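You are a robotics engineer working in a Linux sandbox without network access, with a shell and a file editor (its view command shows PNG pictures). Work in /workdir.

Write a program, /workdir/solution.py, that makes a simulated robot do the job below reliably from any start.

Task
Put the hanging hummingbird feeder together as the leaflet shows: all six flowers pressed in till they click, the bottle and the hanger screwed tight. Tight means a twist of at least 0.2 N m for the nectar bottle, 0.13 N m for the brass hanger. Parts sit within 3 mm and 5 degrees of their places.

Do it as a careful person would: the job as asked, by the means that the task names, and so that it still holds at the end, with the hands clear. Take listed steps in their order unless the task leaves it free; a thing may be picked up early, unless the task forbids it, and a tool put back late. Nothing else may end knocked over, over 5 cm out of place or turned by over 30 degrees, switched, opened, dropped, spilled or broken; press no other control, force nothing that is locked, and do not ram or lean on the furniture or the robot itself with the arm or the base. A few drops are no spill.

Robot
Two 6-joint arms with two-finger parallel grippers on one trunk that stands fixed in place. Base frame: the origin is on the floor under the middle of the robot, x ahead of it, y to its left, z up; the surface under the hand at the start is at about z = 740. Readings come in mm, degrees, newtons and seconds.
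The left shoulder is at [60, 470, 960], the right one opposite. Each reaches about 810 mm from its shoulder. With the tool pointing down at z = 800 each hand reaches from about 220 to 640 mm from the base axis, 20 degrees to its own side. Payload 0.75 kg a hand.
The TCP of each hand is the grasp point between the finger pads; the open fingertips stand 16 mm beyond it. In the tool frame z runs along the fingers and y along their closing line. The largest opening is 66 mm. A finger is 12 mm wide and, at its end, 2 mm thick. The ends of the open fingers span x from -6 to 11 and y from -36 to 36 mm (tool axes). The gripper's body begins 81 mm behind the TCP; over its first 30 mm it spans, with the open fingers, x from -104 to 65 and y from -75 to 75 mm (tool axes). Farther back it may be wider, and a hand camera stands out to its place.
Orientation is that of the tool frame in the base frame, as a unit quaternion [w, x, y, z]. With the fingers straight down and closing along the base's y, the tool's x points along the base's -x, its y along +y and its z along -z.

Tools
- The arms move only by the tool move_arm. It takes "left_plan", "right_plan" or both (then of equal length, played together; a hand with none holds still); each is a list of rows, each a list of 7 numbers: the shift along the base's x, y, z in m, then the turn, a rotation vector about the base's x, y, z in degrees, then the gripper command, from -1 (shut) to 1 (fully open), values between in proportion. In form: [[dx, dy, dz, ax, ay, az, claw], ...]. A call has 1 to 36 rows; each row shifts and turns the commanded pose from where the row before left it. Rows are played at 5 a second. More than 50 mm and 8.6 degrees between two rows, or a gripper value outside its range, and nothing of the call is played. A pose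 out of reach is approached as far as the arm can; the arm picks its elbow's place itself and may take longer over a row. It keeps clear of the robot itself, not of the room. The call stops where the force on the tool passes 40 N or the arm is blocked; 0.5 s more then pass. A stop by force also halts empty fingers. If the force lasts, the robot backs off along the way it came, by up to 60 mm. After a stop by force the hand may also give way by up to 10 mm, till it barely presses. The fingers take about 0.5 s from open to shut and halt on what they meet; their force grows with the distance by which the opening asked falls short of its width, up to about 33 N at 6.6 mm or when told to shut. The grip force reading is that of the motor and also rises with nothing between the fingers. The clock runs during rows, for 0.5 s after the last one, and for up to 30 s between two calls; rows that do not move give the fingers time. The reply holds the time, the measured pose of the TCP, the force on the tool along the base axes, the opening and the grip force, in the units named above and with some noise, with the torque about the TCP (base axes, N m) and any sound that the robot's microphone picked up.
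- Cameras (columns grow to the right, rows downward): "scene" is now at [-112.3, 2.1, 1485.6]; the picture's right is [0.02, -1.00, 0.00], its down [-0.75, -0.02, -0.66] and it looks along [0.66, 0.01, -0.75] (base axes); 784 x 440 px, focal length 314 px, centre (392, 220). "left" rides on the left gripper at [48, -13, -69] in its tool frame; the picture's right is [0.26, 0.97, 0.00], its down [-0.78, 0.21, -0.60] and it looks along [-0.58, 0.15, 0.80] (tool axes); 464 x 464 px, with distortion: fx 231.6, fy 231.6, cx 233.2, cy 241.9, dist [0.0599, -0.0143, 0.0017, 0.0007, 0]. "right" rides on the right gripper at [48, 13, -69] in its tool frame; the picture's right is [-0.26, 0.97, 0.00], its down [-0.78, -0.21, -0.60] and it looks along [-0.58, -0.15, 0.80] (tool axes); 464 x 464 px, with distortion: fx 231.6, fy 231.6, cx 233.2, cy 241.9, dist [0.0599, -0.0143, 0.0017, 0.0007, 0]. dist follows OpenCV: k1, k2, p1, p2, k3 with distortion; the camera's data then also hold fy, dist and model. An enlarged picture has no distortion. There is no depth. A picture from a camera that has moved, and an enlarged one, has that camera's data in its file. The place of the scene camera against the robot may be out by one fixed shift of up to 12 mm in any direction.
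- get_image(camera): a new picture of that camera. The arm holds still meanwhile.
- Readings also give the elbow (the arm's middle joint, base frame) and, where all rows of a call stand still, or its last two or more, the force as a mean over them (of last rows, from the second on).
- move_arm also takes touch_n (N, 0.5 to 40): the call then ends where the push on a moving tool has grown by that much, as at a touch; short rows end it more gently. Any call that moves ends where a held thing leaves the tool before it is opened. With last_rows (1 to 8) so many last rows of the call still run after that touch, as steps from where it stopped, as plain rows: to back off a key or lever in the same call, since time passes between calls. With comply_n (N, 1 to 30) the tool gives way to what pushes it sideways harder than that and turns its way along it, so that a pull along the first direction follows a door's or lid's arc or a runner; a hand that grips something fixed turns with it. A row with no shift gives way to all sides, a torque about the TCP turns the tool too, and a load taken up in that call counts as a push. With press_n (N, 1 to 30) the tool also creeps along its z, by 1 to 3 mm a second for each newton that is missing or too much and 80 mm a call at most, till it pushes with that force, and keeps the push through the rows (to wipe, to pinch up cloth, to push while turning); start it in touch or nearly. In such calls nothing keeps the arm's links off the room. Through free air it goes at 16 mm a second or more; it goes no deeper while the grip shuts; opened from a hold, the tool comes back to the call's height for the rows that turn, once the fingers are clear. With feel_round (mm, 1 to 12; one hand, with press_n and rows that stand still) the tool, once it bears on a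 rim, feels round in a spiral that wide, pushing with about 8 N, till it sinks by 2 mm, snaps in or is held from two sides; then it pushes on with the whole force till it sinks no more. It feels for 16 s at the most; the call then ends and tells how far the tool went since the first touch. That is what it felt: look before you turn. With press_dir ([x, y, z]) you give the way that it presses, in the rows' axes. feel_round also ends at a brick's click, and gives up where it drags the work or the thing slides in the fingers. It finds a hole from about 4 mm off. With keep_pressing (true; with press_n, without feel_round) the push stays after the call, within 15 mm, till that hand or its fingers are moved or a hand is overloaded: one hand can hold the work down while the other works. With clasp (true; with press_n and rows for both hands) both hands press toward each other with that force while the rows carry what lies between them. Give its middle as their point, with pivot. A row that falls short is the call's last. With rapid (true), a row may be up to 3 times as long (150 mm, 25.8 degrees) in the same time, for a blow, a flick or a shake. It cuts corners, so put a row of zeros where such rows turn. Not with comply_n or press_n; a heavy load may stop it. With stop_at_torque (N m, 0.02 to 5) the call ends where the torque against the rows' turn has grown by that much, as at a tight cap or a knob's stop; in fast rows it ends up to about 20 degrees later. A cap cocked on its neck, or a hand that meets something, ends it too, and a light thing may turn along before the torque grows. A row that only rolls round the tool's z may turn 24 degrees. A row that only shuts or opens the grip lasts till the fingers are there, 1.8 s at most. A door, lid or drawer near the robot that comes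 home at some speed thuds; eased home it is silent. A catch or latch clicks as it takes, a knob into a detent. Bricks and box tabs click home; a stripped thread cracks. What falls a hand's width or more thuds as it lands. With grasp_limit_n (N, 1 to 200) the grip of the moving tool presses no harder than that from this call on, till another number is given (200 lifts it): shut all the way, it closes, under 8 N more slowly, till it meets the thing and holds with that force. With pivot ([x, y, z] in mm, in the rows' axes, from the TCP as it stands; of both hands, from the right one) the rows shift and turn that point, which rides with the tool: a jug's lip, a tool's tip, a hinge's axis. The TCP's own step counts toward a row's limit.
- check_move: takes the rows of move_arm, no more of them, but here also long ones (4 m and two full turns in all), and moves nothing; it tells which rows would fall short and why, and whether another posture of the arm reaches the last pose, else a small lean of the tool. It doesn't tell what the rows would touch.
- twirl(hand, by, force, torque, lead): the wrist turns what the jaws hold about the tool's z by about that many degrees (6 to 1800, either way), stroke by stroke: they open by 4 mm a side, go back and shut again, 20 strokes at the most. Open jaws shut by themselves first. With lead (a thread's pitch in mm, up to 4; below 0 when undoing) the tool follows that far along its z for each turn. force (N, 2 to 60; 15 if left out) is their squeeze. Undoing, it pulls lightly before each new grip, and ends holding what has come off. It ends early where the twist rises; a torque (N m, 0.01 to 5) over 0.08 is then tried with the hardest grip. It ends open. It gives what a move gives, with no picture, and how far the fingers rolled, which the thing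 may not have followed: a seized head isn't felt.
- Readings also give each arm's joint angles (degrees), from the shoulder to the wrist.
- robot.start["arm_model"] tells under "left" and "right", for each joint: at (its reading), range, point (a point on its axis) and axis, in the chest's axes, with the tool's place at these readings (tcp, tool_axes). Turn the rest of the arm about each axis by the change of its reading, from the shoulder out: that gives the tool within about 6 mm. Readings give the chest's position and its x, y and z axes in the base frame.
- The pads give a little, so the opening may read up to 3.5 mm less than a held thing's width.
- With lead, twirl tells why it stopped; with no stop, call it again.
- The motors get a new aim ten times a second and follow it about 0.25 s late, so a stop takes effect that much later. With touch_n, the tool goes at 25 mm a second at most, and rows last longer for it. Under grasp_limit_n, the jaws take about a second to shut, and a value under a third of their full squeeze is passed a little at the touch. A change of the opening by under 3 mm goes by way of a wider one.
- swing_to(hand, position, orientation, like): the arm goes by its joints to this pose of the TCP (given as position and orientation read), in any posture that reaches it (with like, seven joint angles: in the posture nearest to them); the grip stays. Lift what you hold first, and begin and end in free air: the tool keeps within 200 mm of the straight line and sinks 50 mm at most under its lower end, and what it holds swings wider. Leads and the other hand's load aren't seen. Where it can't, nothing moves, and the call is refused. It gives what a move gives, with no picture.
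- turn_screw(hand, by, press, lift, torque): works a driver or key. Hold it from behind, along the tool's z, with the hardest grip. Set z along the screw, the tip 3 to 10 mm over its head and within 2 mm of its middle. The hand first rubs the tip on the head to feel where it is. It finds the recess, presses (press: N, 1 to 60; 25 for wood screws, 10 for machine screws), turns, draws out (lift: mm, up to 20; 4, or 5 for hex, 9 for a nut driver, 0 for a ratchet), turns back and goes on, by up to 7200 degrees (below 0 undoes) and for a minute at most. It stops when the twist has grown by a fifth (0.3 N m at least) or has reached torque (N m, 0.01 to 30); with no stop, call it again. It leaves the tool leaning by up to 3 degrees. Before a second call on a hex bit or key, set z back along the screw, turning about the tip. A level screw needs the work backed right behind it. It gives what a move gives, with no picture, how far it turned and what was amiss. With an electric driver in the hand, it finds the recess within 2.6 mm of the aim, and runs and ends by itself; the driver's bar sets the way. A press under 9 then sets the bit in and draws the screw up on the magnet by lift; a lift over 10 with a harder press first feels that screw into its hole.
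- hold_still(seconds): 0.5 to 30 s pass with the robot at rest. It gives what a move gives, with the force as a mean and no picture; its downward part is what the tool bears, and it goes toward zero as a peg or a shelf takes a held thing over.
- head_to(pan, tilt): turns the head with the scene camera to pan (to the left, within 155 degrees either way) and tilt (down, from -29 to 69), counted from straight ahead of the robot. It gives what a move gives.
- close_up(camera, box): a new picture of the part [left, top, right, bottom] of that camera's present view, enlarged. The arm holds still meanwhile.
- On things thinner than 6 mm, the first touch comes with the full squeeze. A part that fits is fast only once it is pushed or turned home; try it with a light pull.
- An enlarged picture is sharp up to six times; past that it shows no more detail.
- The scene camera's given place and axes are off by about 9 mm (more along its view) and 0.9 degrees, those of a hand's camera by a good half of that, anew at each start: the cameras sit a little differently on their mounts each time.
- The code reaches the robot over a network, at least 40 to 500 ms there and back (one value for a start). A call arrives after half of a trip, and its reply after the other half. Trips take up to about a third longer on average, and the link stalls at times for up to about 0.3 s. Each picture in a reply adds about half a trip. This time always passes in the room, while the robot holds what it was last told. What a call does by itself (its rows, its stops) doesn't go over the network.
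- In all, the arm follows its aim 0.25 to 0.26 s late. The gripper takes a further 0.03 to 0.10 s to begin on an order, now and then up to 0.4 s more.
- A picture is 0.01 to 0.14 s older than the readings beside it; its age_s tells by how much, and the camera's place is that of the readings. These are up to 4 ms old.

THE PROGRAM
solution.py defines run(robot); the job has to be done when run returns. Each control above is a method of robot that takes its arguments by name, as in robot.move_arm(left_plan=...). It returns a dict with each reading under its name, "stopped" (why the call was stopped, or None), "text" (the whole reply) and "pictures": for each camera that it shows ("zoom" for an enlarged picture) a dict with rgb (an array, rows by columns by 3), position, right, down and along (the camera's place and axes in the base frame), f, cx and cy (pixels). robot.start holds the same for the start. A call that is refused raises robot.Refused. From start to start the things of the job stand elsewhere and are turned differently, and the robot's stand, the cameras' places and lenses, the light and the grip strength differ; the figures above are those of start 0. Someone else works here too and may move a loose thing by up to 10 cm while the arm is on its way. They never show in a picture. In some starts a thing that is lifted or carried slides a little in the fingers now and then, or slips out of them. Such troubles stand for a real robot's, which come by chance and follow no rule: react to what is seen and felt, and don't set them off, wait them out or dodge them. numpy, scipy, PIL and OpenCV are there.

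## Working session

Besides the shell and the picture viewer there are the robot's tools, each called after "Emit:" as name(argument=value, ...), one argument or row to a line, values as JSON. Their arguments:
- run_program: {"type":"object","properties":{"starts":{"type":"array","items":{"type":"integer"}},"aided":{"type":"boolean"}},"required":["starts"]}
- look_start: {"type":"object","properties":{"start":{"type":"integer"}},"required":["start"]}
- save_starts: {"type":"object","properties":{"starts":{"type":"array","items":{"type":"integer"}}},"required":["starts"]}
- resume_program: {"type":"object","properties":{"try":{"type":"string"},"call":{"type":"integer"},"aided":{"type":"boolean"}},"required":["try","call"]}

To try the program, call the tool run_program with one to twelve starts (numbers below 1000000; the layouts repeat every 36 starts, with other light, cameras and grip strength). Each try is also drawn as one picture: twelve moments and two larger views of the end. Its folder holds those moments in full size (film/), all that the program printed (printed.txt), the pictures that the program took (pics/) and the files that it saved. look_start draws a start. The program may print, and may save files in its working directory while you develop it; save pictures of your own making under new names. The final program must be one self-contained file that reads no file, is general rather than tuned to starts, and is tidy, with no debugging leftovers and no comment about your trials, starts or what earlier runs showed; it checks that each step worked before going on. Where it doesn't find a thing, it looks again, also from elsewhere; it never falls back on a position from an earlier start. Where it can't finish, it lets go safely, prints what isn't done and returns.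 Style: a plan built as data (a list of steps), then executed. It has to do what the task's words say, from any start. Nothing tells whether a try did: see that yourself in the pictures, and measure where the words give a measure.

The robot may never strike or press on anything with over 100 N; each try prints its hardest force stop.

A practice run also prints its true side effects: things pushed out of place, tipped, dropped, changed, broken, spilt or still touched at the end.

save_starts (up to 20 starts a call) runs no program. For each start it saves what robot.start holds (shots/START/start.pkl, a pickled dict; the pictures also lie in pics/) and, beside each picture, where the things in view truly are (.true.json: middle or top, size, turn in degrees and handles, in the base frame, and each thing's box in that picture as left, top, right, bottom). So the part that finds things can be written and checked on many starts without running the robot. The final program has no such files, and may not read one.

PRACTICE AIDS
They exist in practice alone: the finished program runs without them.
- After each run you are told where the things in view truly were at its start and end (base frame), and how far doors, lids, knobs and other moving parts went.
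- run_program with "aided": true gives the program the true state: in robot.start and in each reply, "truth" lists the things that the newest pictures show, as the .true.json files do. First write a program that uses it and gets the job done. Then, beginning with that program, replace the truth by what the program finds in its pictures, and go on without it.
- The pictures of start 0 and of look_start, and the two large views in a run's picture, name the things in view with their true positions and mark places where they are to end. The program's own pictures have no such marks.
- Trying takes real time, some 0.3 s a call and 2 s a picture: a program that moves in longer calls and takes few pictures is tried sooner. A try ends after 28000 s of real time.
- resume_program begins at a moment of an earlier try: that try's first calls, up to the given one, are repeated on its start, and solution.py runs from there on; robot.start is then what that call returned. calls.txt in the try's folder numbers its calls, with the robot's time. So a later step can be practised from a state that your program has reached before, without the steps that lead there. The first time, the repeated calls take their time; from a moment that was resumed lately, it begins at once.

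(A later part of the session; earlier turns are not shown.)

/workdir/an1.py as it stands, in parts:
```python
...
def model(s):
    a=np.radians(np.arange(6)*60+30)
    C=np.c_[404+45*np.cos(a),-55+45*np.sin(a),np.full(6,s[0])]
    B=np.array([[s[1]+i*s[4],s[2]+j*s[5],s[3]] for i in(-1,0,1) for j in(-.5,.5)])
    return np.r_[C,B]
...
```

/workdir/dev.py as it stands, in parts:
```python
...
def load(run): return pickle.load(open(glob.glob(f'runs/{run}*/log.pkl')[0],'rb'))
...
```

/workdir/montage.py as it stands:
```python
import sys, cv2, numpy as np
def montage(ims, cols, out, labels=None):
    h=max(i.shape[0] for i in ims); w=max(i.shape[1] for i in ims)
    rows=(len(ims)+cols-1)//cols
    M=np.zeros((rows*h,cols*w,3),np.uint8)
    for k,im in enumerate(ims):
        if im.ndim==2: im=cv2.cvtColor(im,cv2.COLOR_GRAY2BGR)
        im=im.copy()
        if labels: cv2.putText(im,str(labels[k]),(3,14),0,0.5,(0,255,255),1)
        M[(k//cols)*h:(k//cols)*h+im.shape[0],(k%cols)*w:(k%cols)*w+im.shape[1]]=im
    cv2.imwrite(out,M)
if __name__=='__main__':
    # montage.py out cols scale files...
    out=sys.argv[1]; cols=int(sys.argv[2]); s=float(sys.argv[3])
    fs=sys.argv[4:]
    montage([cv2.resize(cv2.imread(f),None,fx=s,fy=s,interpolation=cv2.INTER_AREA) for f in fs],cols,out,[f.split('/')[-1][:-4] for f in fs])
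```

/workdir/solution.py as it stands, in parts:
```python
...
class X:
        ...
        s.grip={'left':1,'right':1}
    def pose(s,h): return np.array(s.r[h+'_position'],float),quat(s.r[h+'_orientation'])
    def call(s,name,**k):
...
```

Emit:
run_program(
  starts=[12],
  aided=true,
)

```text
start 12: the program ran to its end; ended at 79 s after 83 calls; force stops 0; side effects: none; picture: runs/008_start12/film.png
truly, at the start (base frame, mm): feeder basin middle [397.0, 337.0, 764.0], turned 88.0 degrees; perch ring middle [453.0, 581.0, 763.0], turned -96.0 degrees; feeder cover middle [353.0, 127.0, 758.0], turned -180.0 degrees; ant moat middle [487.0, 13.0, 762.0], turned 109.0 degrees; feeder flower middle [395.0, -95.0, 749.0], turned -139.0 degrees; feeder flower middle [582.0, 67.0, 749.0], turned -122.0 degrees; feeder flower middle [355.0, 33.0, 757.0], turned 22.0 degrees; feeder flower middle [264.0, -137.0, 749.0], turned 107.0 degrees; feeder flower middle [491.0, -56.0, 758.0], turned -38.0 degrees; feeder flower middle [385.0, 222.0, 749.0], turned 117.0 degrees; nectar bottle middle [501.0, 264.0, 769.0], turned 173.0 degrees; brass hanger middle [335.0, -111.0, 761.0], turned 56.0 degrees; right feeder parts board middle [394.0, 56.0, 752.0], turned -94.0 degrees; left feeder parts board middle [453.0, 581.0, 749.0], turned -96.0 degrees
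truly, at the end (base frame, mm): feeder basin middle [397.0, 337.0, 764.0], turned 88.0 degrees; perch ring middle [453.0, 581.0, 763.0], turned -96.0 degrees; feeder cover middle [353.0, 127.0, 758.0], turned -180.0 degrees; ant moat middle [487.0, 13.0, 762.0], turned 109.0 degrees; feeder flower middle [395.0, -95.0, 749.0], turned -139.0 degrees; feeder flower middle [582.0, 67.0, 749.0], turned -122.0 degrees; feeder flower middle [355.0, 33.0, 757.0], turned 22.0 degrees; feeder flower middle [264.0, -137.0, 749.0], turned 107.0 degrees; feeder flower middle [491.0, -56.0, 758.0], turned -38.0 degrees; feeder flower middle [385.0, 222.0, 749.0], turned 117.0 degrees; nectar bottle middle [501.0, 264.0, 769.0], turned 173.0 degrees; brass hanger middle [335.0, -111.0, 761.0], turned 56.0 degrees; left feeder parts board middle [453.0, 581.0, 749.0], turned -96.0 degrees; yellow face cloth middle [656.0, 813.0, 760.0], its own corners [[558.0, 827.0, 743.0], [635.0, 755.0, 743.0], [829.0, 832.0, 743.0], [625.0, 923.0, 745.0]], 34% lying open
wall 115.36773443222046
```

```bash
cd /workdir; python3 - <<'EOF'
from dev import *
L=[l for l in load('008')['log'] if l['tag'] and not l['tag'].endswith('_w')]
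ims=[l['pic']['rgb'][:,:,::-1] for l in L]
montage(ims[:6],3,'tmp/m.png',[l['tag'] for l in L[:6]])
montage([i[:,160:624] if i.shape[1]>500 else i for i in ims[6:12]],3,'tmp/m2.png',[l['state']['right_opening'] for l in L[6:12]])
montage(ims[12:],3,'tmp/m3.png')
EOF
```

```text
(no output)
```

View /workdir/tmp/m.png

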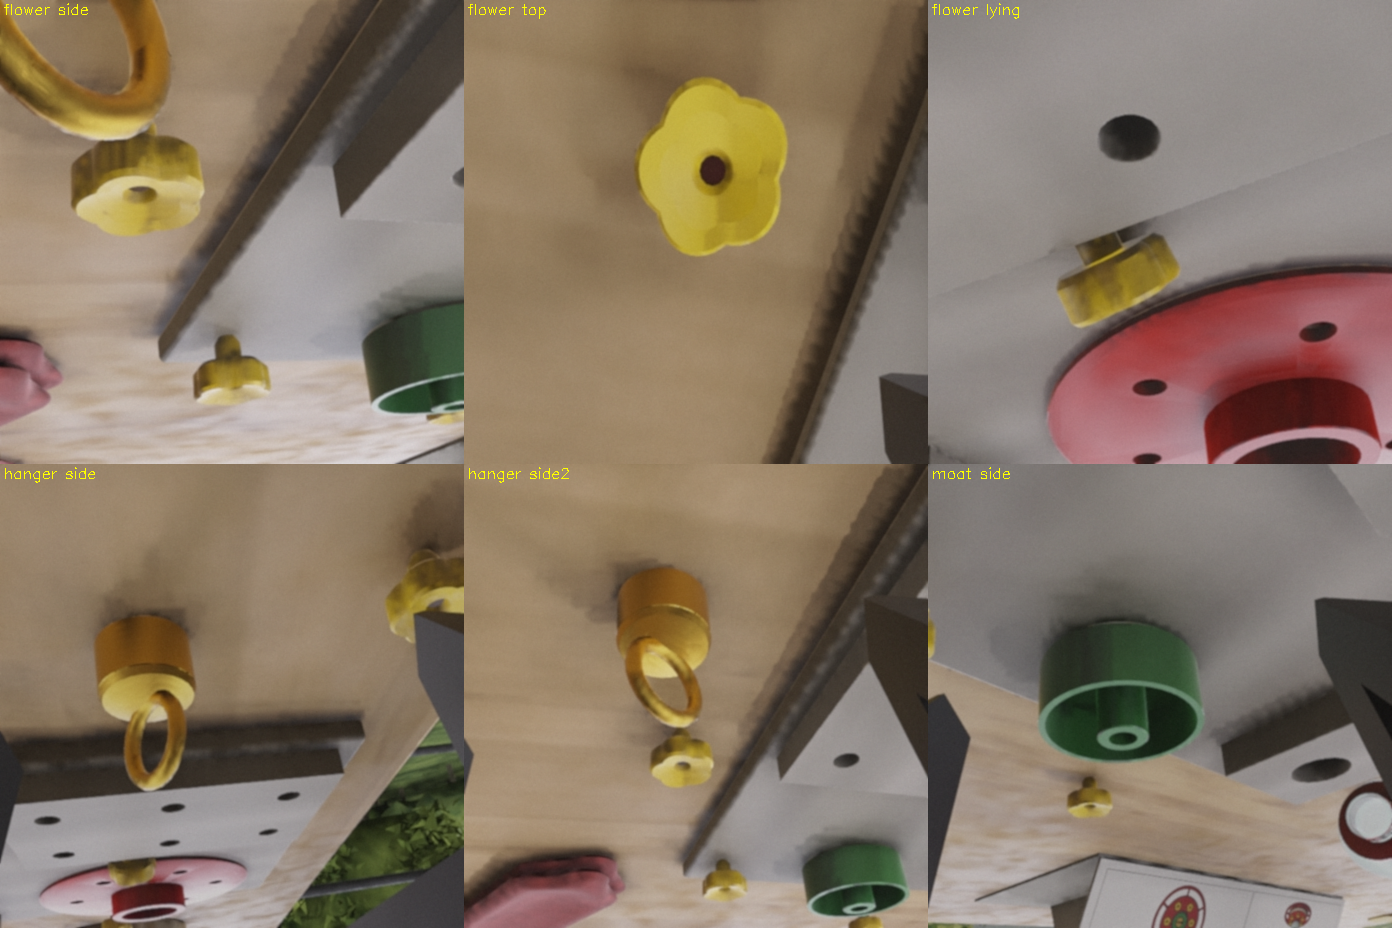

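View /workdir/tmp/m2.png

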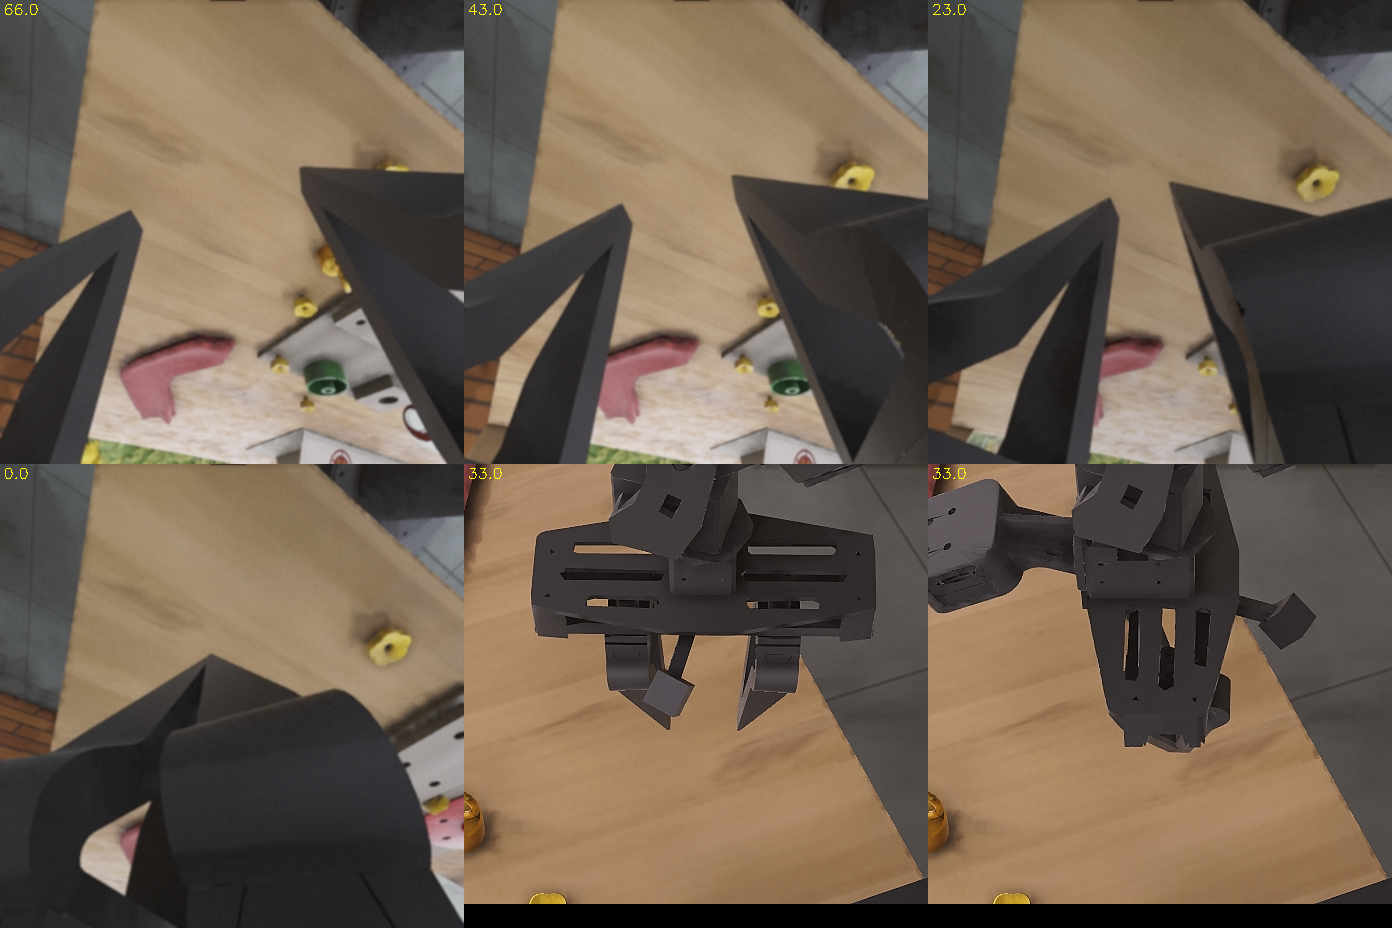

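View /workdir/tmp/m3.png

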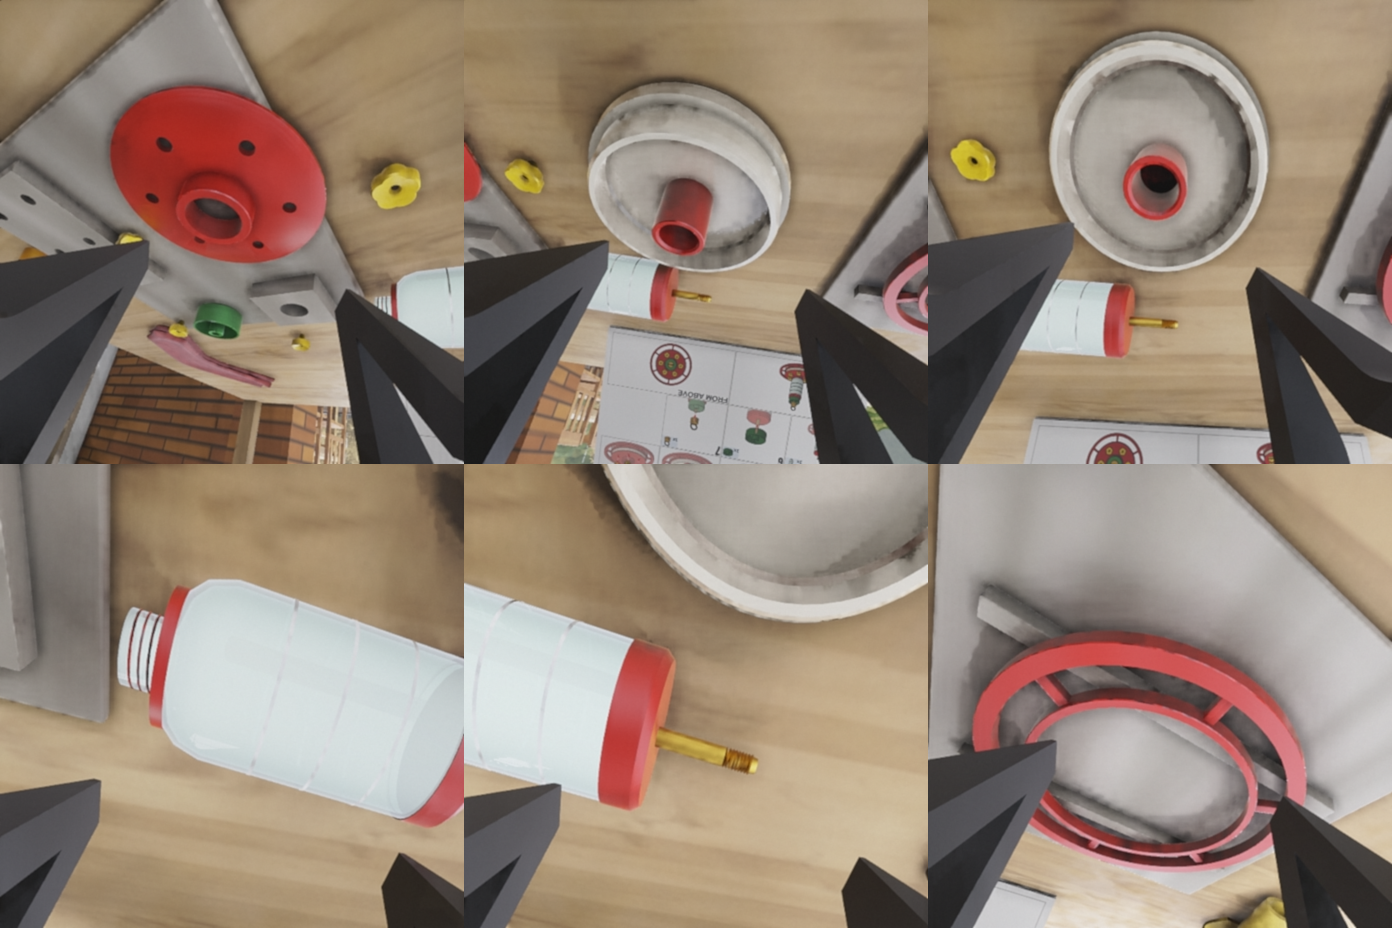

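```bash
cd /workdir; mkdir -p src; cat > src/a_geom.py <<'EOF'
"""Assembles the hummingbird feeder in the order of its leaflet.

Lengths are in mm and angles in degrees. A pose is a 4 x 4 matrix; a part's own
frame has its origin in the middle of its underside and z along its axis.
"""
import itertools

import cv2
import numpy as np
from scipy import ndimage
from scipy.optimize import least_squares
from scipy.spatial.transform import Rotation

HANDS = ("left", "right")
UP = np.array([0.0, 0.0, 1.0])
norm = np.linalg.norm
inv = np.linalg.inv


# ------------------------------------------------------------------ geometry

def turn(vector):
    return Rotation.from_rotvec(np.asarray(vector, float), degrees=True).as_matrix()


def turn_vector(matrix):
    return Rotation.from_matrix(matrix).as_rotvec(degrees=True)


def about_z(angle):
    c, s = np.cos(np.radians(angle)), np.sin(np.radians(angle))
    return np.array([[c, -s, 0], [s, c, 0], [0, 0, 1.0]])


def about_y(angle):
    c, s = np.cos(np.radians(angle)), np.sin(np.radians(angle))
    return np.array([[c, 0, s], [0, 1.0, 0], [-s, 0, c]])


def pose(position=(0, 0, 0), axes=np.eye(3)):
    result = np.eye(4)
    result[:3, :3], result[:3, 3] = axes, position
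    return result


def apply(frame, points):
    return np.asarray(points, float) @ frame[:3, :3].T + frame[:3, 3]


def shifted(frame, offset):
    return pose(frame[:3, 3] + offset, frame[:3, :3])


def unit(vector):
    return vector / np.maximum(norm(vector, axis=-1, keepdims=True), 1e-9)


def heading(vector):
    return float(np.degrees(np.arctan2(vector[1], vector[0])))


def angle_between(a, b):
    return float(np.degrees(np.arctan2(norm(np.cross(a, b)), np.dot(a, b))))


def swing(a, b):
    """The smallest rotation that takes direction a to direction b."""
    return turn(unit(np.cross(a, b)) * angle_between(a, b))


def wrap(angle, period=360.0):
    return (angle + period / 2) % period - period / 2


def pointing_down(yaw, tilt=0.0):
    """Tool axes with the camera looking toward yaw and the fingers tilted that way."""
    return about_z(yaw) @ about_y(180.0 - tilt)


class Kinematics:
    """Closed-form model of one arm; all six angles count right-handed."""

    LIMITS = np.array([[-170, 170], [-95, 66], [24, 168], [-170, 170], [12, 122], [-171, 171]])

    def __init__(self, model, chest):
        points = np.array(model["point"], float)
        self.shoulder = points[1] + chest
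        upper = points[3] - points[1]
        self.upper = norm(upper)
        self.fore = norm(points[5] - points[3])
        self.hand = norm(np.array(model["tcp"]) - points[5])
        self.kink = angle_between(upper, UP) - model["at"][1]

    def tool(self, q):
        waist = about_z(q[0])
        elbow = self.shoulder + waist @ about_y(q[1] + self.kink)[:, 2] * self.upper
        forearm = waist @ about_y(q[1] + q[2])
        axes = forearm @ about_z(q[3]) @ about_y(q[4]) @ about_z(q[5])
        return pose(elbow + forearm[:, 2] * self.fore + axes[:, 2] * self.hand, axes)

    def joints(self, tool):
        wrist = tool[:3, 3] - tool[:3, 2] * self.hand - self.shoulder
        cosine = (wrist @ wrist - self.upper ** 2 - self.fore ** 2) / (2 * self.upper * self.fore)
        bend = np.arccos(np.clip(cosine, -1, 1))
        lean = np.arctan2(norm(wrist[:2]), wrist[2]) - np.arctan2(
            self.fore * np.sin(bend), self.upper + self.fore * cosine)
        bend, lean, waist = np.degrees(bend), np.degrees(lean), heading(wrist)
        m = (about_z(waist) @ about_y(lean + bend)).T @ tool[:3, :3]
        return np.array([waist, lean - self.kink, bend + self.kink, heading(m[:, 2]),
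                         np.degrees(np.arccos(np.clip(m[2, 2], -1, 1))),
                         heading([-m[2, 0], m[2, 1]])])

    def slack(self, tool):
        """Degrees left to the nearest joint limit; below zero the pose is out of reach."""
        q = self.joints(tool)
        return float(np.min([q - self.LIMITS[:, 0], self.LIMITS[:, 1] - q]))

EOF
cat > src/b_shape.py <<'EOF'

# -------------------------------------------------------------------- shapes

NOTHING, RED, YELLOW, GREEN, WHITE, DARK = range(6)


class Shape:
    """A part as a set of turned bodies: (colour, profile of (radius, height), own pose)."""

    def __init__(self, *bodies):
        self.bodies = [(colour, np.array(profile, float), where[0] if where else np.eye(4))
                       for colour, profile, *where in bodies]
        circle = unit(np.array([about_z(a)[:, 0] for a in range(0, 360, 30)]))
        self.hull = np.concatenate([apply(where, circle * r + UP * z)
                                    for _, profile, where in self.bodies for r, z in profile])
        self.height = self.hull[:, 2].max()
        self.radius = norm(self.hull[:, :2], axis=1).max()
        self.middle = UP * self.height / 2

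    def cast(self, eye, rays):
        """Colour and distance of what each ray from the eye meets first."""
        colours, depths = np.full(len(rays), NOTHING), np.full(len(rays), np.inf)
        for colour, profile, where in self.bodies:
            o, d = apply(inv(where), eye), rays @ where[:3, :3]
            start, span = profile[:-1], np.diff(profile, axis=0)
            nr, nz = unit(span)[:, 1], -unit(span)[:, 0]
            u, v = nr * start[:, 0] + nz * (start[:, 1] - o[2]), nz * d[:, 2:]
            a, b, c = (d[:, :2] ** 2).sum(1)[:, None], (d[:, :2] @ o[:2])[:, None], o[:2] @ o[:2]
            root = nr ** 4 * (b * b - a * c) + nr ** 2 * (2 * b * u * v + a * u * u + c * v * v)
            with np.errstate(invalid="ignore", divide="ignore"):
                for sign in (-1, 1):
                    t = (sign * np.sqrt(root) - nr ** 2 * b - u * v) / (nr ** 2 * a - v * v)
                    dr = np.sqrt(a * t * t + 2 * b * t + c) - start[:, 0]
                    dz = o[2] + t * d[:, 2:] - start[:, 1]
                    along = (dr * span[:, 0] + dz * span[:, 1]) / (span ** 2).sum(1)
                    hit = (t > 0) & (abs(along - 0.5) <= 0.5) & (abs(nr * dr + nz * dz) < 0.01)
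                    t = np.where(hit, t, np.inf).min(1)
                    colours[t < depths] = colour
                    depths = np.minimum(depths, t)
        return colours, depths

    def contour(self, eye, spacing):
        """Points and tangents on all rims and grazed flanks, hidden ones included."""
        points, tangents = [], []
        for _, profile, where in self.bodies:
            o, spots, ways = apply(inv(where), eye), [], []
            for r, z in np.unique(profile[profile[:, 0] > 0], axis=0):
                a = np.linspace(0, 2 * np.pi, int(np.clip(6.3 * r / spacing, 16, 120)), False)
                spots.append(np.c_[r * np.cos(a), r * np.sin(a), 0 * a + z])
                ways.append(np.c_[-np.sin(a), np.cos(a), 0 * a])
            for (r, z), (dr, dz) in zip(profile[:-1], np.diff(profile, axis=0)):
                lever, reach = dz * r - dr * (z - o[2]), dz * norm(o[:2])
                count = int(min(np.hypot(dr, dz) / spacing + 0.5, 30))
                if abs(lever) >= abs(reach) or count == 0:
                    continue
                share = (np.arange(count)[:, None] + 0.5) / count
                for side in (-1, 1):
                    out = about_z(heading(o) + side * np.degrees(np.arccos(lever / reach)))[:, 0]
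                    spots.append(out * (r + share * dr) + UP * (z + share * dz))
                    ways.append(np.tile(unit(out * dr + UP * dz), (count, 1)))
            points.append(apply(where, np.concatenate(spots)))
            tangents.append(np.concatenate(ways) @ where[:3, :3].T)
        return np.concatenate(points), np.concatenate(tangents)

    def moved(self, frame):
        return [(colour, profile, frame @ where) for colour, profile, where in self.bodies]


def rod(radius, bottom, top):
    return [(0, bottom), (radius, bottom), (radius, top), (0, top)]


def tube(inner, outer, bottom, top):
    return [(inner, bottom), (outer, bottom), (outer, top), (inner, top), (inner, bottom)]


def around(count, radius, height=0.0):
    return [pose(about_z(360 * k / count)[:, 0] * radius + UP * height) for k in range(count)]

EOF
cat > src/c_parts.py <<'EOF'

PORTS = around(6, 44.0, 6.0)
EYELET = [(11 + 2.2 * np.cos(a), 2.2 * np.sin(a)) for a in np.linspace(0, 2 * np.pi, 9)]
SHAPES = {
    "basin": Shape(
        (WHITE, [(0, 0), (67, 0), (67, 10), (62, 10), (60, 28), (57, 28), (57, 4), (0, 4)]),
        (RED, tube(12.5, 16, 4, 48))),
    "ring": Shape((RED, tube(82, 92, 0, 9)), (RED, tube(63, 68, 0, 7))),
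    "cover": Shape(
        (RED, [(17, 0), (63, 0), (63, 3), (22, 7), (22, 18), (17, 18), (17, 0)]),
        *[(DARK, [(0, 0.3), (4, 0.3)], port) for port in PORTS]),
    "flower": Shape(
        (YELLOW, [(0, 0), (2.5, 0), (3.7, 2), (3.7, 10), (0, 10)]),
        *[(YELLOW, rod(6.3, 10, 18), petal) for petal in around(5, 5.5)]),
    "bottle": Shape(
        (WHITE, rod(12, 0, 13)), (RED, rod(21, 13, 17)),
        (WHITE, [(0, 17), (20, 17), (27, 24), (29, 32), (29, 114), (0, 114)]),
        (RED, [(0, 114), (29, 114), (29, 125), (26, 128), (0, 128)]),
        (YELLOW, rod(3.5, 128, 162))),
    "moat": Shape(
        (GREEN, [(4, 0), (26, 0), (26, 24), (24, 24), (24, 3), (8, 3), (8, 26), (4, 26), (4, 0)])),
    "hanger": Shape(
        (YELLOW, [(0, 0), (12, 0), (12, 16), (11, 17), (0, 17)]),
        (YELLOW, EYELET, pose((0, 0, 28), turn((90, 0, 0))))),
}

EOF
cat > src/d_view.py <<'EOF'

# -------------------------------------------------------------------- vision

def likeness(rgb, colour):
    """How much white-balanced pixels look like a colour: above 0 they do, 1 is certain."""
    r, g, b = np.moveaxis(rgb, -1, 0)
    top = np.maximum(np.maximum(r, g), b) + 12
    if colour == RED:
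        return ((r - 2 * g + b) / top - 0.13) / 0.17
    if colour == YELLOW:
        return ((np.minimum(r, g * 1.15) - b) / top - 0.47) / 0.12
    if colour == GREEN:
        return ((g - np.maximum(r, b)) / top - 0.08) / 0.15
    if colour == WHITE:
        return np.minimum((b / top - 0.72) / 0.12, (top - 100) / 30)
    return (100 - top) / 25


class Fit:
    """A part's pose in a camera's frame, with how well the picture bears it out."""

    def __init__(self, frame, information=None, support=0.0, seen=0.0):
        self.frame, self.information, self.support, self.seen = frame, information, support, seen


class View:
    """One picture with its lens; points are in the camera's own frame."""

    def __init__(self, picture, camera, gains=1.0):
        self.camera = camera
        self.rgb = picture["rgb"].astype(np.float32) * np.float32(gains)
        self.size = np.array(self.rgb.shape[1::-1])
        self.focal = np.array([picture["f"], picture.get("fy", picture["f"])])
        self.centre = np.array([picture["cx"], picture["cy"]]) - 0.5
        self.lens = np.array(picture.get("dist", np.zeros(5)), float)
        axes = np.stack([picture["right"], picture["down"], picture["along"]], 1)
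        self.reported = pose(picture["position"], Rotation.from_matrix(axes).as_matrix())
        self.blocked = np.zeros(self.rgb.shape[:2], np.uint8)

    def project(self, points):
        flat = points[..., :2] / np.maximum(points[..., 2:], 1.0)
        x, y = flat[..., 0], flat[..., 1]
        k1, k2, p1, p2, _ = self.lens
        r2 = np.minimum(x * x + y * y, 3.0)
        bend = np.stack([2 * p1 * x * y + p2 * (r2 + 2 * x * x),
                         p1 * (r2 + 2 * y * y) + 2 * p2 * x * y], -1)
        return (flat * (1 + k1 * r2 + k2 * r2 * r2)[..., None] + bend) * self.focal + self.centre

    def rays(self, pixels):
        flat = (np.asarray(pixels, float).reshape(-1, 1, 2) - self.centre) / self.focal
        flat = cv2.undistortPoints(flat, np.eye(3), self.lens)[:, 0]
        return unit(np.c_[flat, np.ones(len(flat))])

    def sample(self, image, pixels):
        pixels = pixels.astype(np.float32)
        return cv2.remap(image, pixels[..., 0], pixels[..., 1], cv2.INTER_LINEAR,
                         borderMode=cv2.BORDER_REPLICATE)

    def shows(self, pixels, margin=3):
        inside = ((pixels > margin) & (pixels < self.size - 1 - margin)).all(-1)
        index = np.clip(np.nan_to_num(pixels), 0, self.size - 1).astype(int)
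        return inside & (self.blocked[index[..., 1], index[..., 0]] == 0)

    def scale(self, point):
        """Pixels to the mm at a point."""
        return self.focal[0] / max(point[2], 20.0)

    def cast(self, shape, frame, pixels):
        return shape.cast(inv(frame)[:3, 3], self.rays(pixels) @ frame[:3, :3])

    def outline(self, shape, frame, spacing=5.0):
        """Points of the part where one colour borders on another, with their normals."""
        eye = inv(frame)[:3, 3]
        points, tangents = shape.contour(eye, spacing / self.scale(apply(frame, shape.middle)))
        pixels = self.project(apply(frame, points))
        normals = unit(self.project(apply(frame, points + 0.05 * tangents)) - pixels) @ [[0, 1], [-1, 0]]
        keep = self.shows(pixels) & (apply(frame, points)[:, 2] > 20)
        points, pixels, normals = points[keep], pixels[keep], normals[keep]
        if len(points) == 0:
            return points, normals, np.zeros((0, 2), int)
        probes = pixels + np.array([-0.1, 0.1, -1.5, 1.5])[:, None, None] * normals
        colours, depths = (a.reshape(4, -1) for a in self.cast(shape, frame, probes))
        keep = (colours[0] != colours[1]) & (colours[:2] == colours[2:]).all(0)
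        keep &= norm(points - eye, axis=1) < depths[:2].min(0) + 4
        return points[keep], normals[keep], colours[:2, keep].T

    def edges(self, pixels, normals, sides, span):
        """Offsets along the normals to the nearest strong edge between the expected colours."""
        step = max(0.5, span / 14)
        gap = int(round(max(1.0, self.focal[0] / 500, step) / step))
        count = int(span / step) + 2 * gap
        offsets = np.arange(-count, count + 1) * step
        strips = self.sample(self.rgb, pixels[:, None] + offsets[None, :, None] * normals[:, None])
        smooth = ndimage.gaussian_filter1d(strips, gap * 0.6, axis=1, mode="nearest")
        strength = norm(smooth[:, 3 * gap:-gap] - smooth[:, gap:-3 * gap], axis=2)
        before, after = smooth[:, :-4 * gap], smooth[:, 4 * gap:]
        offsets = offsets[2 * gap:-2 * gap]
        contrast = np.zeros_like(strength)
        for side, (own, other) in enumerate(((before, after), (after, before))):
            for colour in set(sides[:, side]) - {NOTHING}:
                rows = sides[:, side] == colour
                if colour == DARK:
                    change = 2 * np.log((other[rows].max(2) + 5) / (own[rows].max(2) + 5))
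                else:
                    inside = likeness(own[rows], colour)
                    change = np.minimum(inside - likeness(other[rows], colour), 2 * inside + 2)
                contrast[rows] = np.maximum(contrast[rows], np.clip(change - 0.25, 0, 1))
        peaks = np.zeros_like(strength, bool)
        peaks[:, 1:-1] = (strength[:, 1:-1] >= strength[:, :-2]) & (strength[:, 1:-1] > strength[:, 2:])
        merit = peaks * contrast * np.sqrt(strength) * (1 - 0.5 * (offsets / span) ** 2)
        best = np.clip(merit.argmax(1), 1, len(offsets) - 2)
        rows = np.arange(len(pixels))
        low, mid, high = (strength[rows, best + k] for k in (-1, 0, 1))
        fine = np.clip(0.5 * (high - low) / np.maximum(2 * mid - low - high, 1e-6), -0.5, 0.5)
        return offsets[best] + fine * step, merit[rows, best] > 0.5

    def refine(self, shape, frame, spread, reach=3.0):
        """Pull a part's outline onto the picture's edges, which lie within reach (mm).

        spread holds the prior deviations: three shifts and three turns in the part's axes.
        """
        def placed(change):
            return frame @ pose(shape.middle + change[:3], turn(change[3:])) @ pose(-shape.middle)

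        prior = np.diag(1 / np.square(np.asarray(spread, float)))
        scale = self.scale(apply(frame, shape.middle))
        blur = max(1.0, self.focal[0] / 700)
        spans = np.geomspace(max(reach * scale, 3 * blur), 2.5 * blur, 4)
        change = np.zeros(6)
        for span in [*spans, spans[-1]]:
            points, normals, sides = self.outline(shape, placed(change))
            if len(points) < 8:
                return Fit(frame)
            pixels = self.project(apply(placed(change), points))
            offsets, found = self.edges(pixels, normals, sides, span)
            targets = (pixels * normals).sum(1) + offsets

            def misses(change):
                return (self.project(apply(placed(change), points)) * normals).sum(1) - targets

            error = misses(change)
            slopes = np.stack([misses(change + 0.01 * e) - error for e in np.eye(6)], 1) / 0.01
            noise = max(span / 4, 0.6 * blur)
            step = np.zeros(6)
            for _ in range(5):
                weights = found / (1 + ((error + slopes @ step) / noise) ** 2) ** 2 / noise ** 2
                weights *= min(1.0, 60 / len(points))
                information = (slopes.T * weights) @ slopes
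                step = -np.linalg.solve(information + prior, (slopes.T * weights) @ error + prior @ change)
            change += step
        agree = found & (abs(misses(change)) < max(1.2 * blur, 0.35 * scale))
        return Fit(placed(change), information, float(agree.mean()), float(agree.sum()))

EOF
cat > mk.py <<'EOF'
import glob,sys
def source(upto='z'): return ''.join(open(f).read() for f in sorted(glob.glob('/workdir/src/*.py')) if f.split('/')[-1][0]<=upto)
if __name__=='__main__':
    s=source()
    for f in sys.argv[1:]: s+='\n\n'+open(f).read()
    open('/workdir/solution.py','w').write(s)
EOF
cat > dv.py <<'EOF'
import mk,pickle,glob,os,sys
from montage import montage
open('/workdir/tmp/lib_all.py','w').write(mk.source())
sys.path.insert(0,'/workdir/tmp')
from lib_all import *
np.set_printoptions(precision=2,suppress=True,linewidth=200)
def load(run,name='log.pkl'): return pickle.load(open(sorted(glob.glob(f'/workdir/runs/{run}*/{name}'))[0],'rb'))
def overlay(v,items,crop=None,size=464):
    im=np.clip(v.rgb,0,255).astype(np.uint8)[:,:,::-1].copy(); o=np.zeros(2); k=1
    if crop is not None:
        uv=v.project(apply(crop[1],crop[0].hull)); c=(uv.min(0)+uv.max(0))/2; r=max((uv.max(0)-uv.min(0)).max()*.65,10); o=c-r; k=size/(2*r)
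        im=cv2.warpAffine(im,np.array([[k,0,-o[0]*k],[0,k,-o[1]*k]]),(size,size),flags=cv2.INTER_CUBIC)
    for sh,fr in items:
        P,n,s=v.outline(sh,fr)
        for u in (v.project(apply(fr,P))-o)*k: cv2.circle(im,tuple(np.round(u*16).astype(int)),14,(255,0,0),-1,cv2.LINE_AA,4)
    return im
EOF
cat > an4.py <<'EOF'
from dv import *
# frames of the parts in start 12
TR=dict(basin=pose((397,337,740)),ring=pose((453,581,759)),cover=pose((353,127,749),about_z(0)),moat=pose((487,13,749)),flower=pose((395,-95,740)),hanger=pose((335,-111,740),about_z(56)))
ax=about_z(97)[:,0]; TR['bottle']=pose(np.array([501,264,769])-ax*81,swing(UP,ax))
def coarse(v,sh,fr,reach=25):
    best=None
    c=apply(fr,sh.middle); s=v.scale(c)
    uv=v.project(apply(fr,sh.hull)); lo=uv.min(0)-3*s; hi=uv.max(0)+3*s; k=max(1,(hi-lo).max()/70)
    n=np.ceil((hi-lo)/k).astype(int); m=int(reach*s/k)
    g=np.stack(np.meshgrid(np.arange(-m,n[0]+m),np.arange(-m,n[1]+m)),-1)*k+lo
    col=v.cast(sh,fr,g[m:-m,m:-m])[0].reshape(n[1],n[0]); im=v.sample(v.rgb,g); ok=v.shows(g,0); sc=0
    for cc in set(col.ravel())-{NOTHING,DARK}:
        sc=sc+cv2.matchTemplate((np.clip(likeness(im,cc),-1,1)*ok).astype(np.float32),np.where(col==cc,1,-.3).astype(np.float32),cv2.TM_CCORR)
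    j,i=np.unravel_index(sc.argmax(),sc.shape); d=(np.array([i,j])-m)*k
    r=v.rays(v.project(c)+d)[0]; return shifted(fr,r*norm(c)-c)
def views():
    V={k:[] for k in TR}
    for l in load('008')['log']:
        t=l['tag']; n=t.split()[0].replace('_w','')
        if n in V and 'lying' not in t and (not t.endswith('_w') or n in('basin','ring','bottle','cover')):
            v=View(l['pic'],l['cam'],[1,1,1]); v.blocked=cv2.dilate(cv2.morphologyEx(((v.rgb.max(2)<75)&(np.ptp(v.rgb,axis=2)<14)).astype(np.uint8),cv2.MORPH_OPEN,np.ones((21,21))),np.ones((9,9))); V[n].append(v)
    for l in load('003')['log']:
        for n in V:
            v=View(l['pic'],'scene',[.93,1.03,1.08])
            if l['tag'] and v.shows(v.project(apply(inv(v.reported)@TR[n],SHAPES[n].hull))).mean()>.9: V[n].append(v)
    return V
def first(n,v,sh):
    fr=coarse(v,sh,inv(v.reported)@TR[n],20)
    yaws=range(0,72,18) if n=='flower' else (0,20,40) if n=='cover' else (0,90) if n=='hanger' else (0,)
    sp=[8,8,8,2,2,15] if v.camera!='scene' else [8,8,8,.7,.7,15]
    return max((v.refine(sh,fr@pose(axes=about_z(y)),sp,3 if n in('flower','hanger') else 6) for y in yaws),key=lambda f:f.seen)
if __name__=='__main__':
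    V=views(); ims=[]
    for n in V:
        for v in V[n][:2]+V[n][-1:]:
            f=first(n,v,SHAPES[n]); ims.append(overlay(v,[(SHAPES[n],f.frame)],(SHAPES[n],f.frame),260)); print(n,v.camera,round(f.support,2),f.seen,(v.reported@f.frame)[:3,3]-TR[n][:3,3])
    montage(ims,6,'tmp/m.png')
EOF
time python3 an4.py
```

```text
Traceback (most recent call last):
  File "/workdir/an4.py", line 33, in <module>
    V=views(); ims=[]
  File "/workdir/an4.py", line 19, in views
    t=l['tag']; n=t.split()[0].replace('_w','')
                  ~~~~~~~~~^^^
IndexError: list index out of range

real	0m1.184s
user	0m0.972s
sys	0m0.200s
```

View /workdir/tmp/m.png

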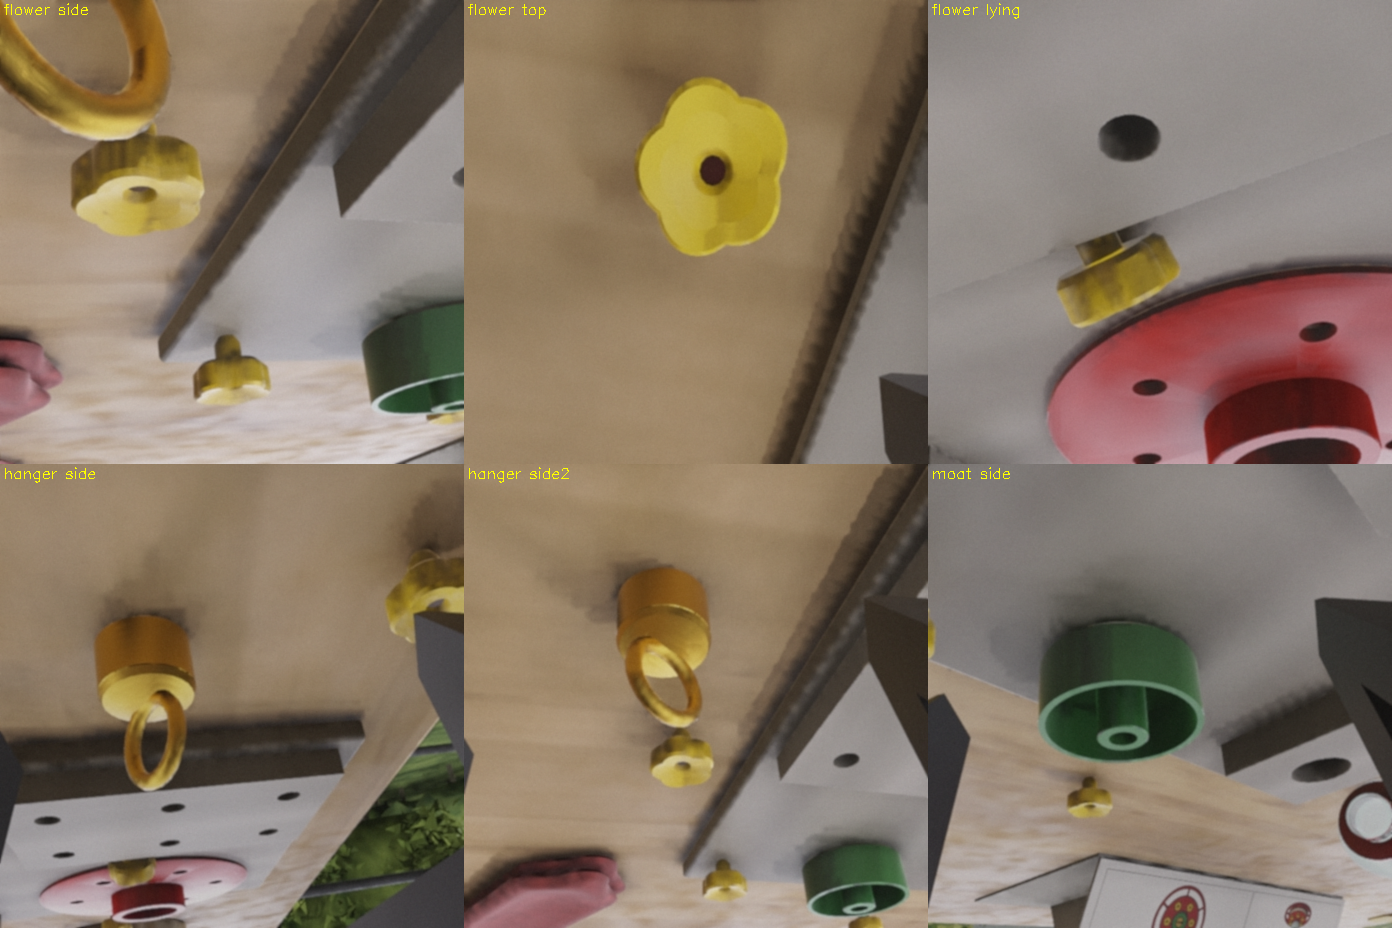

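```bash
cd /workdir; sed -i "s/n=t.split()\[0\]/n=(t+' -').split()[0]/" an4.py; rm tmp/m.png; time python3 an4.py
```

```text
basin left 0.81 115.0 [ 8.39 -6.38  7.74]
basin left 0.8 154.0 [ 8.62 -6.58  7.48]
basin scene 0.83 137.0 [ 2.18 -6.48 -5.15]
ring left 0.51 180.0 [ 9.04 -0.41  2.47]
ring left 0.56 234.0 [ 9.61 -0.1   2.17]
ring scene 0.82 338.0 [  3.37  -6.62 -16.33]
cover left 0.62 132.0 [ 0.3  -9.47  4.57]
cover left 0.61 146.0 [ 0.29 -9.4   4.92]
cover scene 0.79 198.0 [-4.77 -7.93  4.96]
moat right 0.65 68.0 [13.11 -4.54 -3.84]
moat scene 0.75 56.0 [-2.11 -7.12 -4.28]
moat scene 0.59 44.0 [-1.19 -5.11 -4.78]
flower right 0.57 63.0 [ -6.14 -16.16  -9.42]
flower right 1.0 112.0 [-8.33  1.61  5.46]
flower scene 0.82 32.0 [ 2.53 -6.55 -3.98]
hanger right 0.54 85.0 [21.34 -6.89  6.42]
hanger right 0.42 57.0 [-2.74 -8.06 -8.43]
hanger scene 0.66 46.0 [ 1.55 -6.04 -0.01]
bottle left 0.13 27.0 [ 11.43 -15.52   5.84]
bottle left 0.1 31.0 [ 11.79 -15.55   4.93]
bottle scene 0.33 87.0 [ -2.3  -11.72  -7.41]
real	0m5.987s
user	0m5.154s
sys	0m0.567s
```

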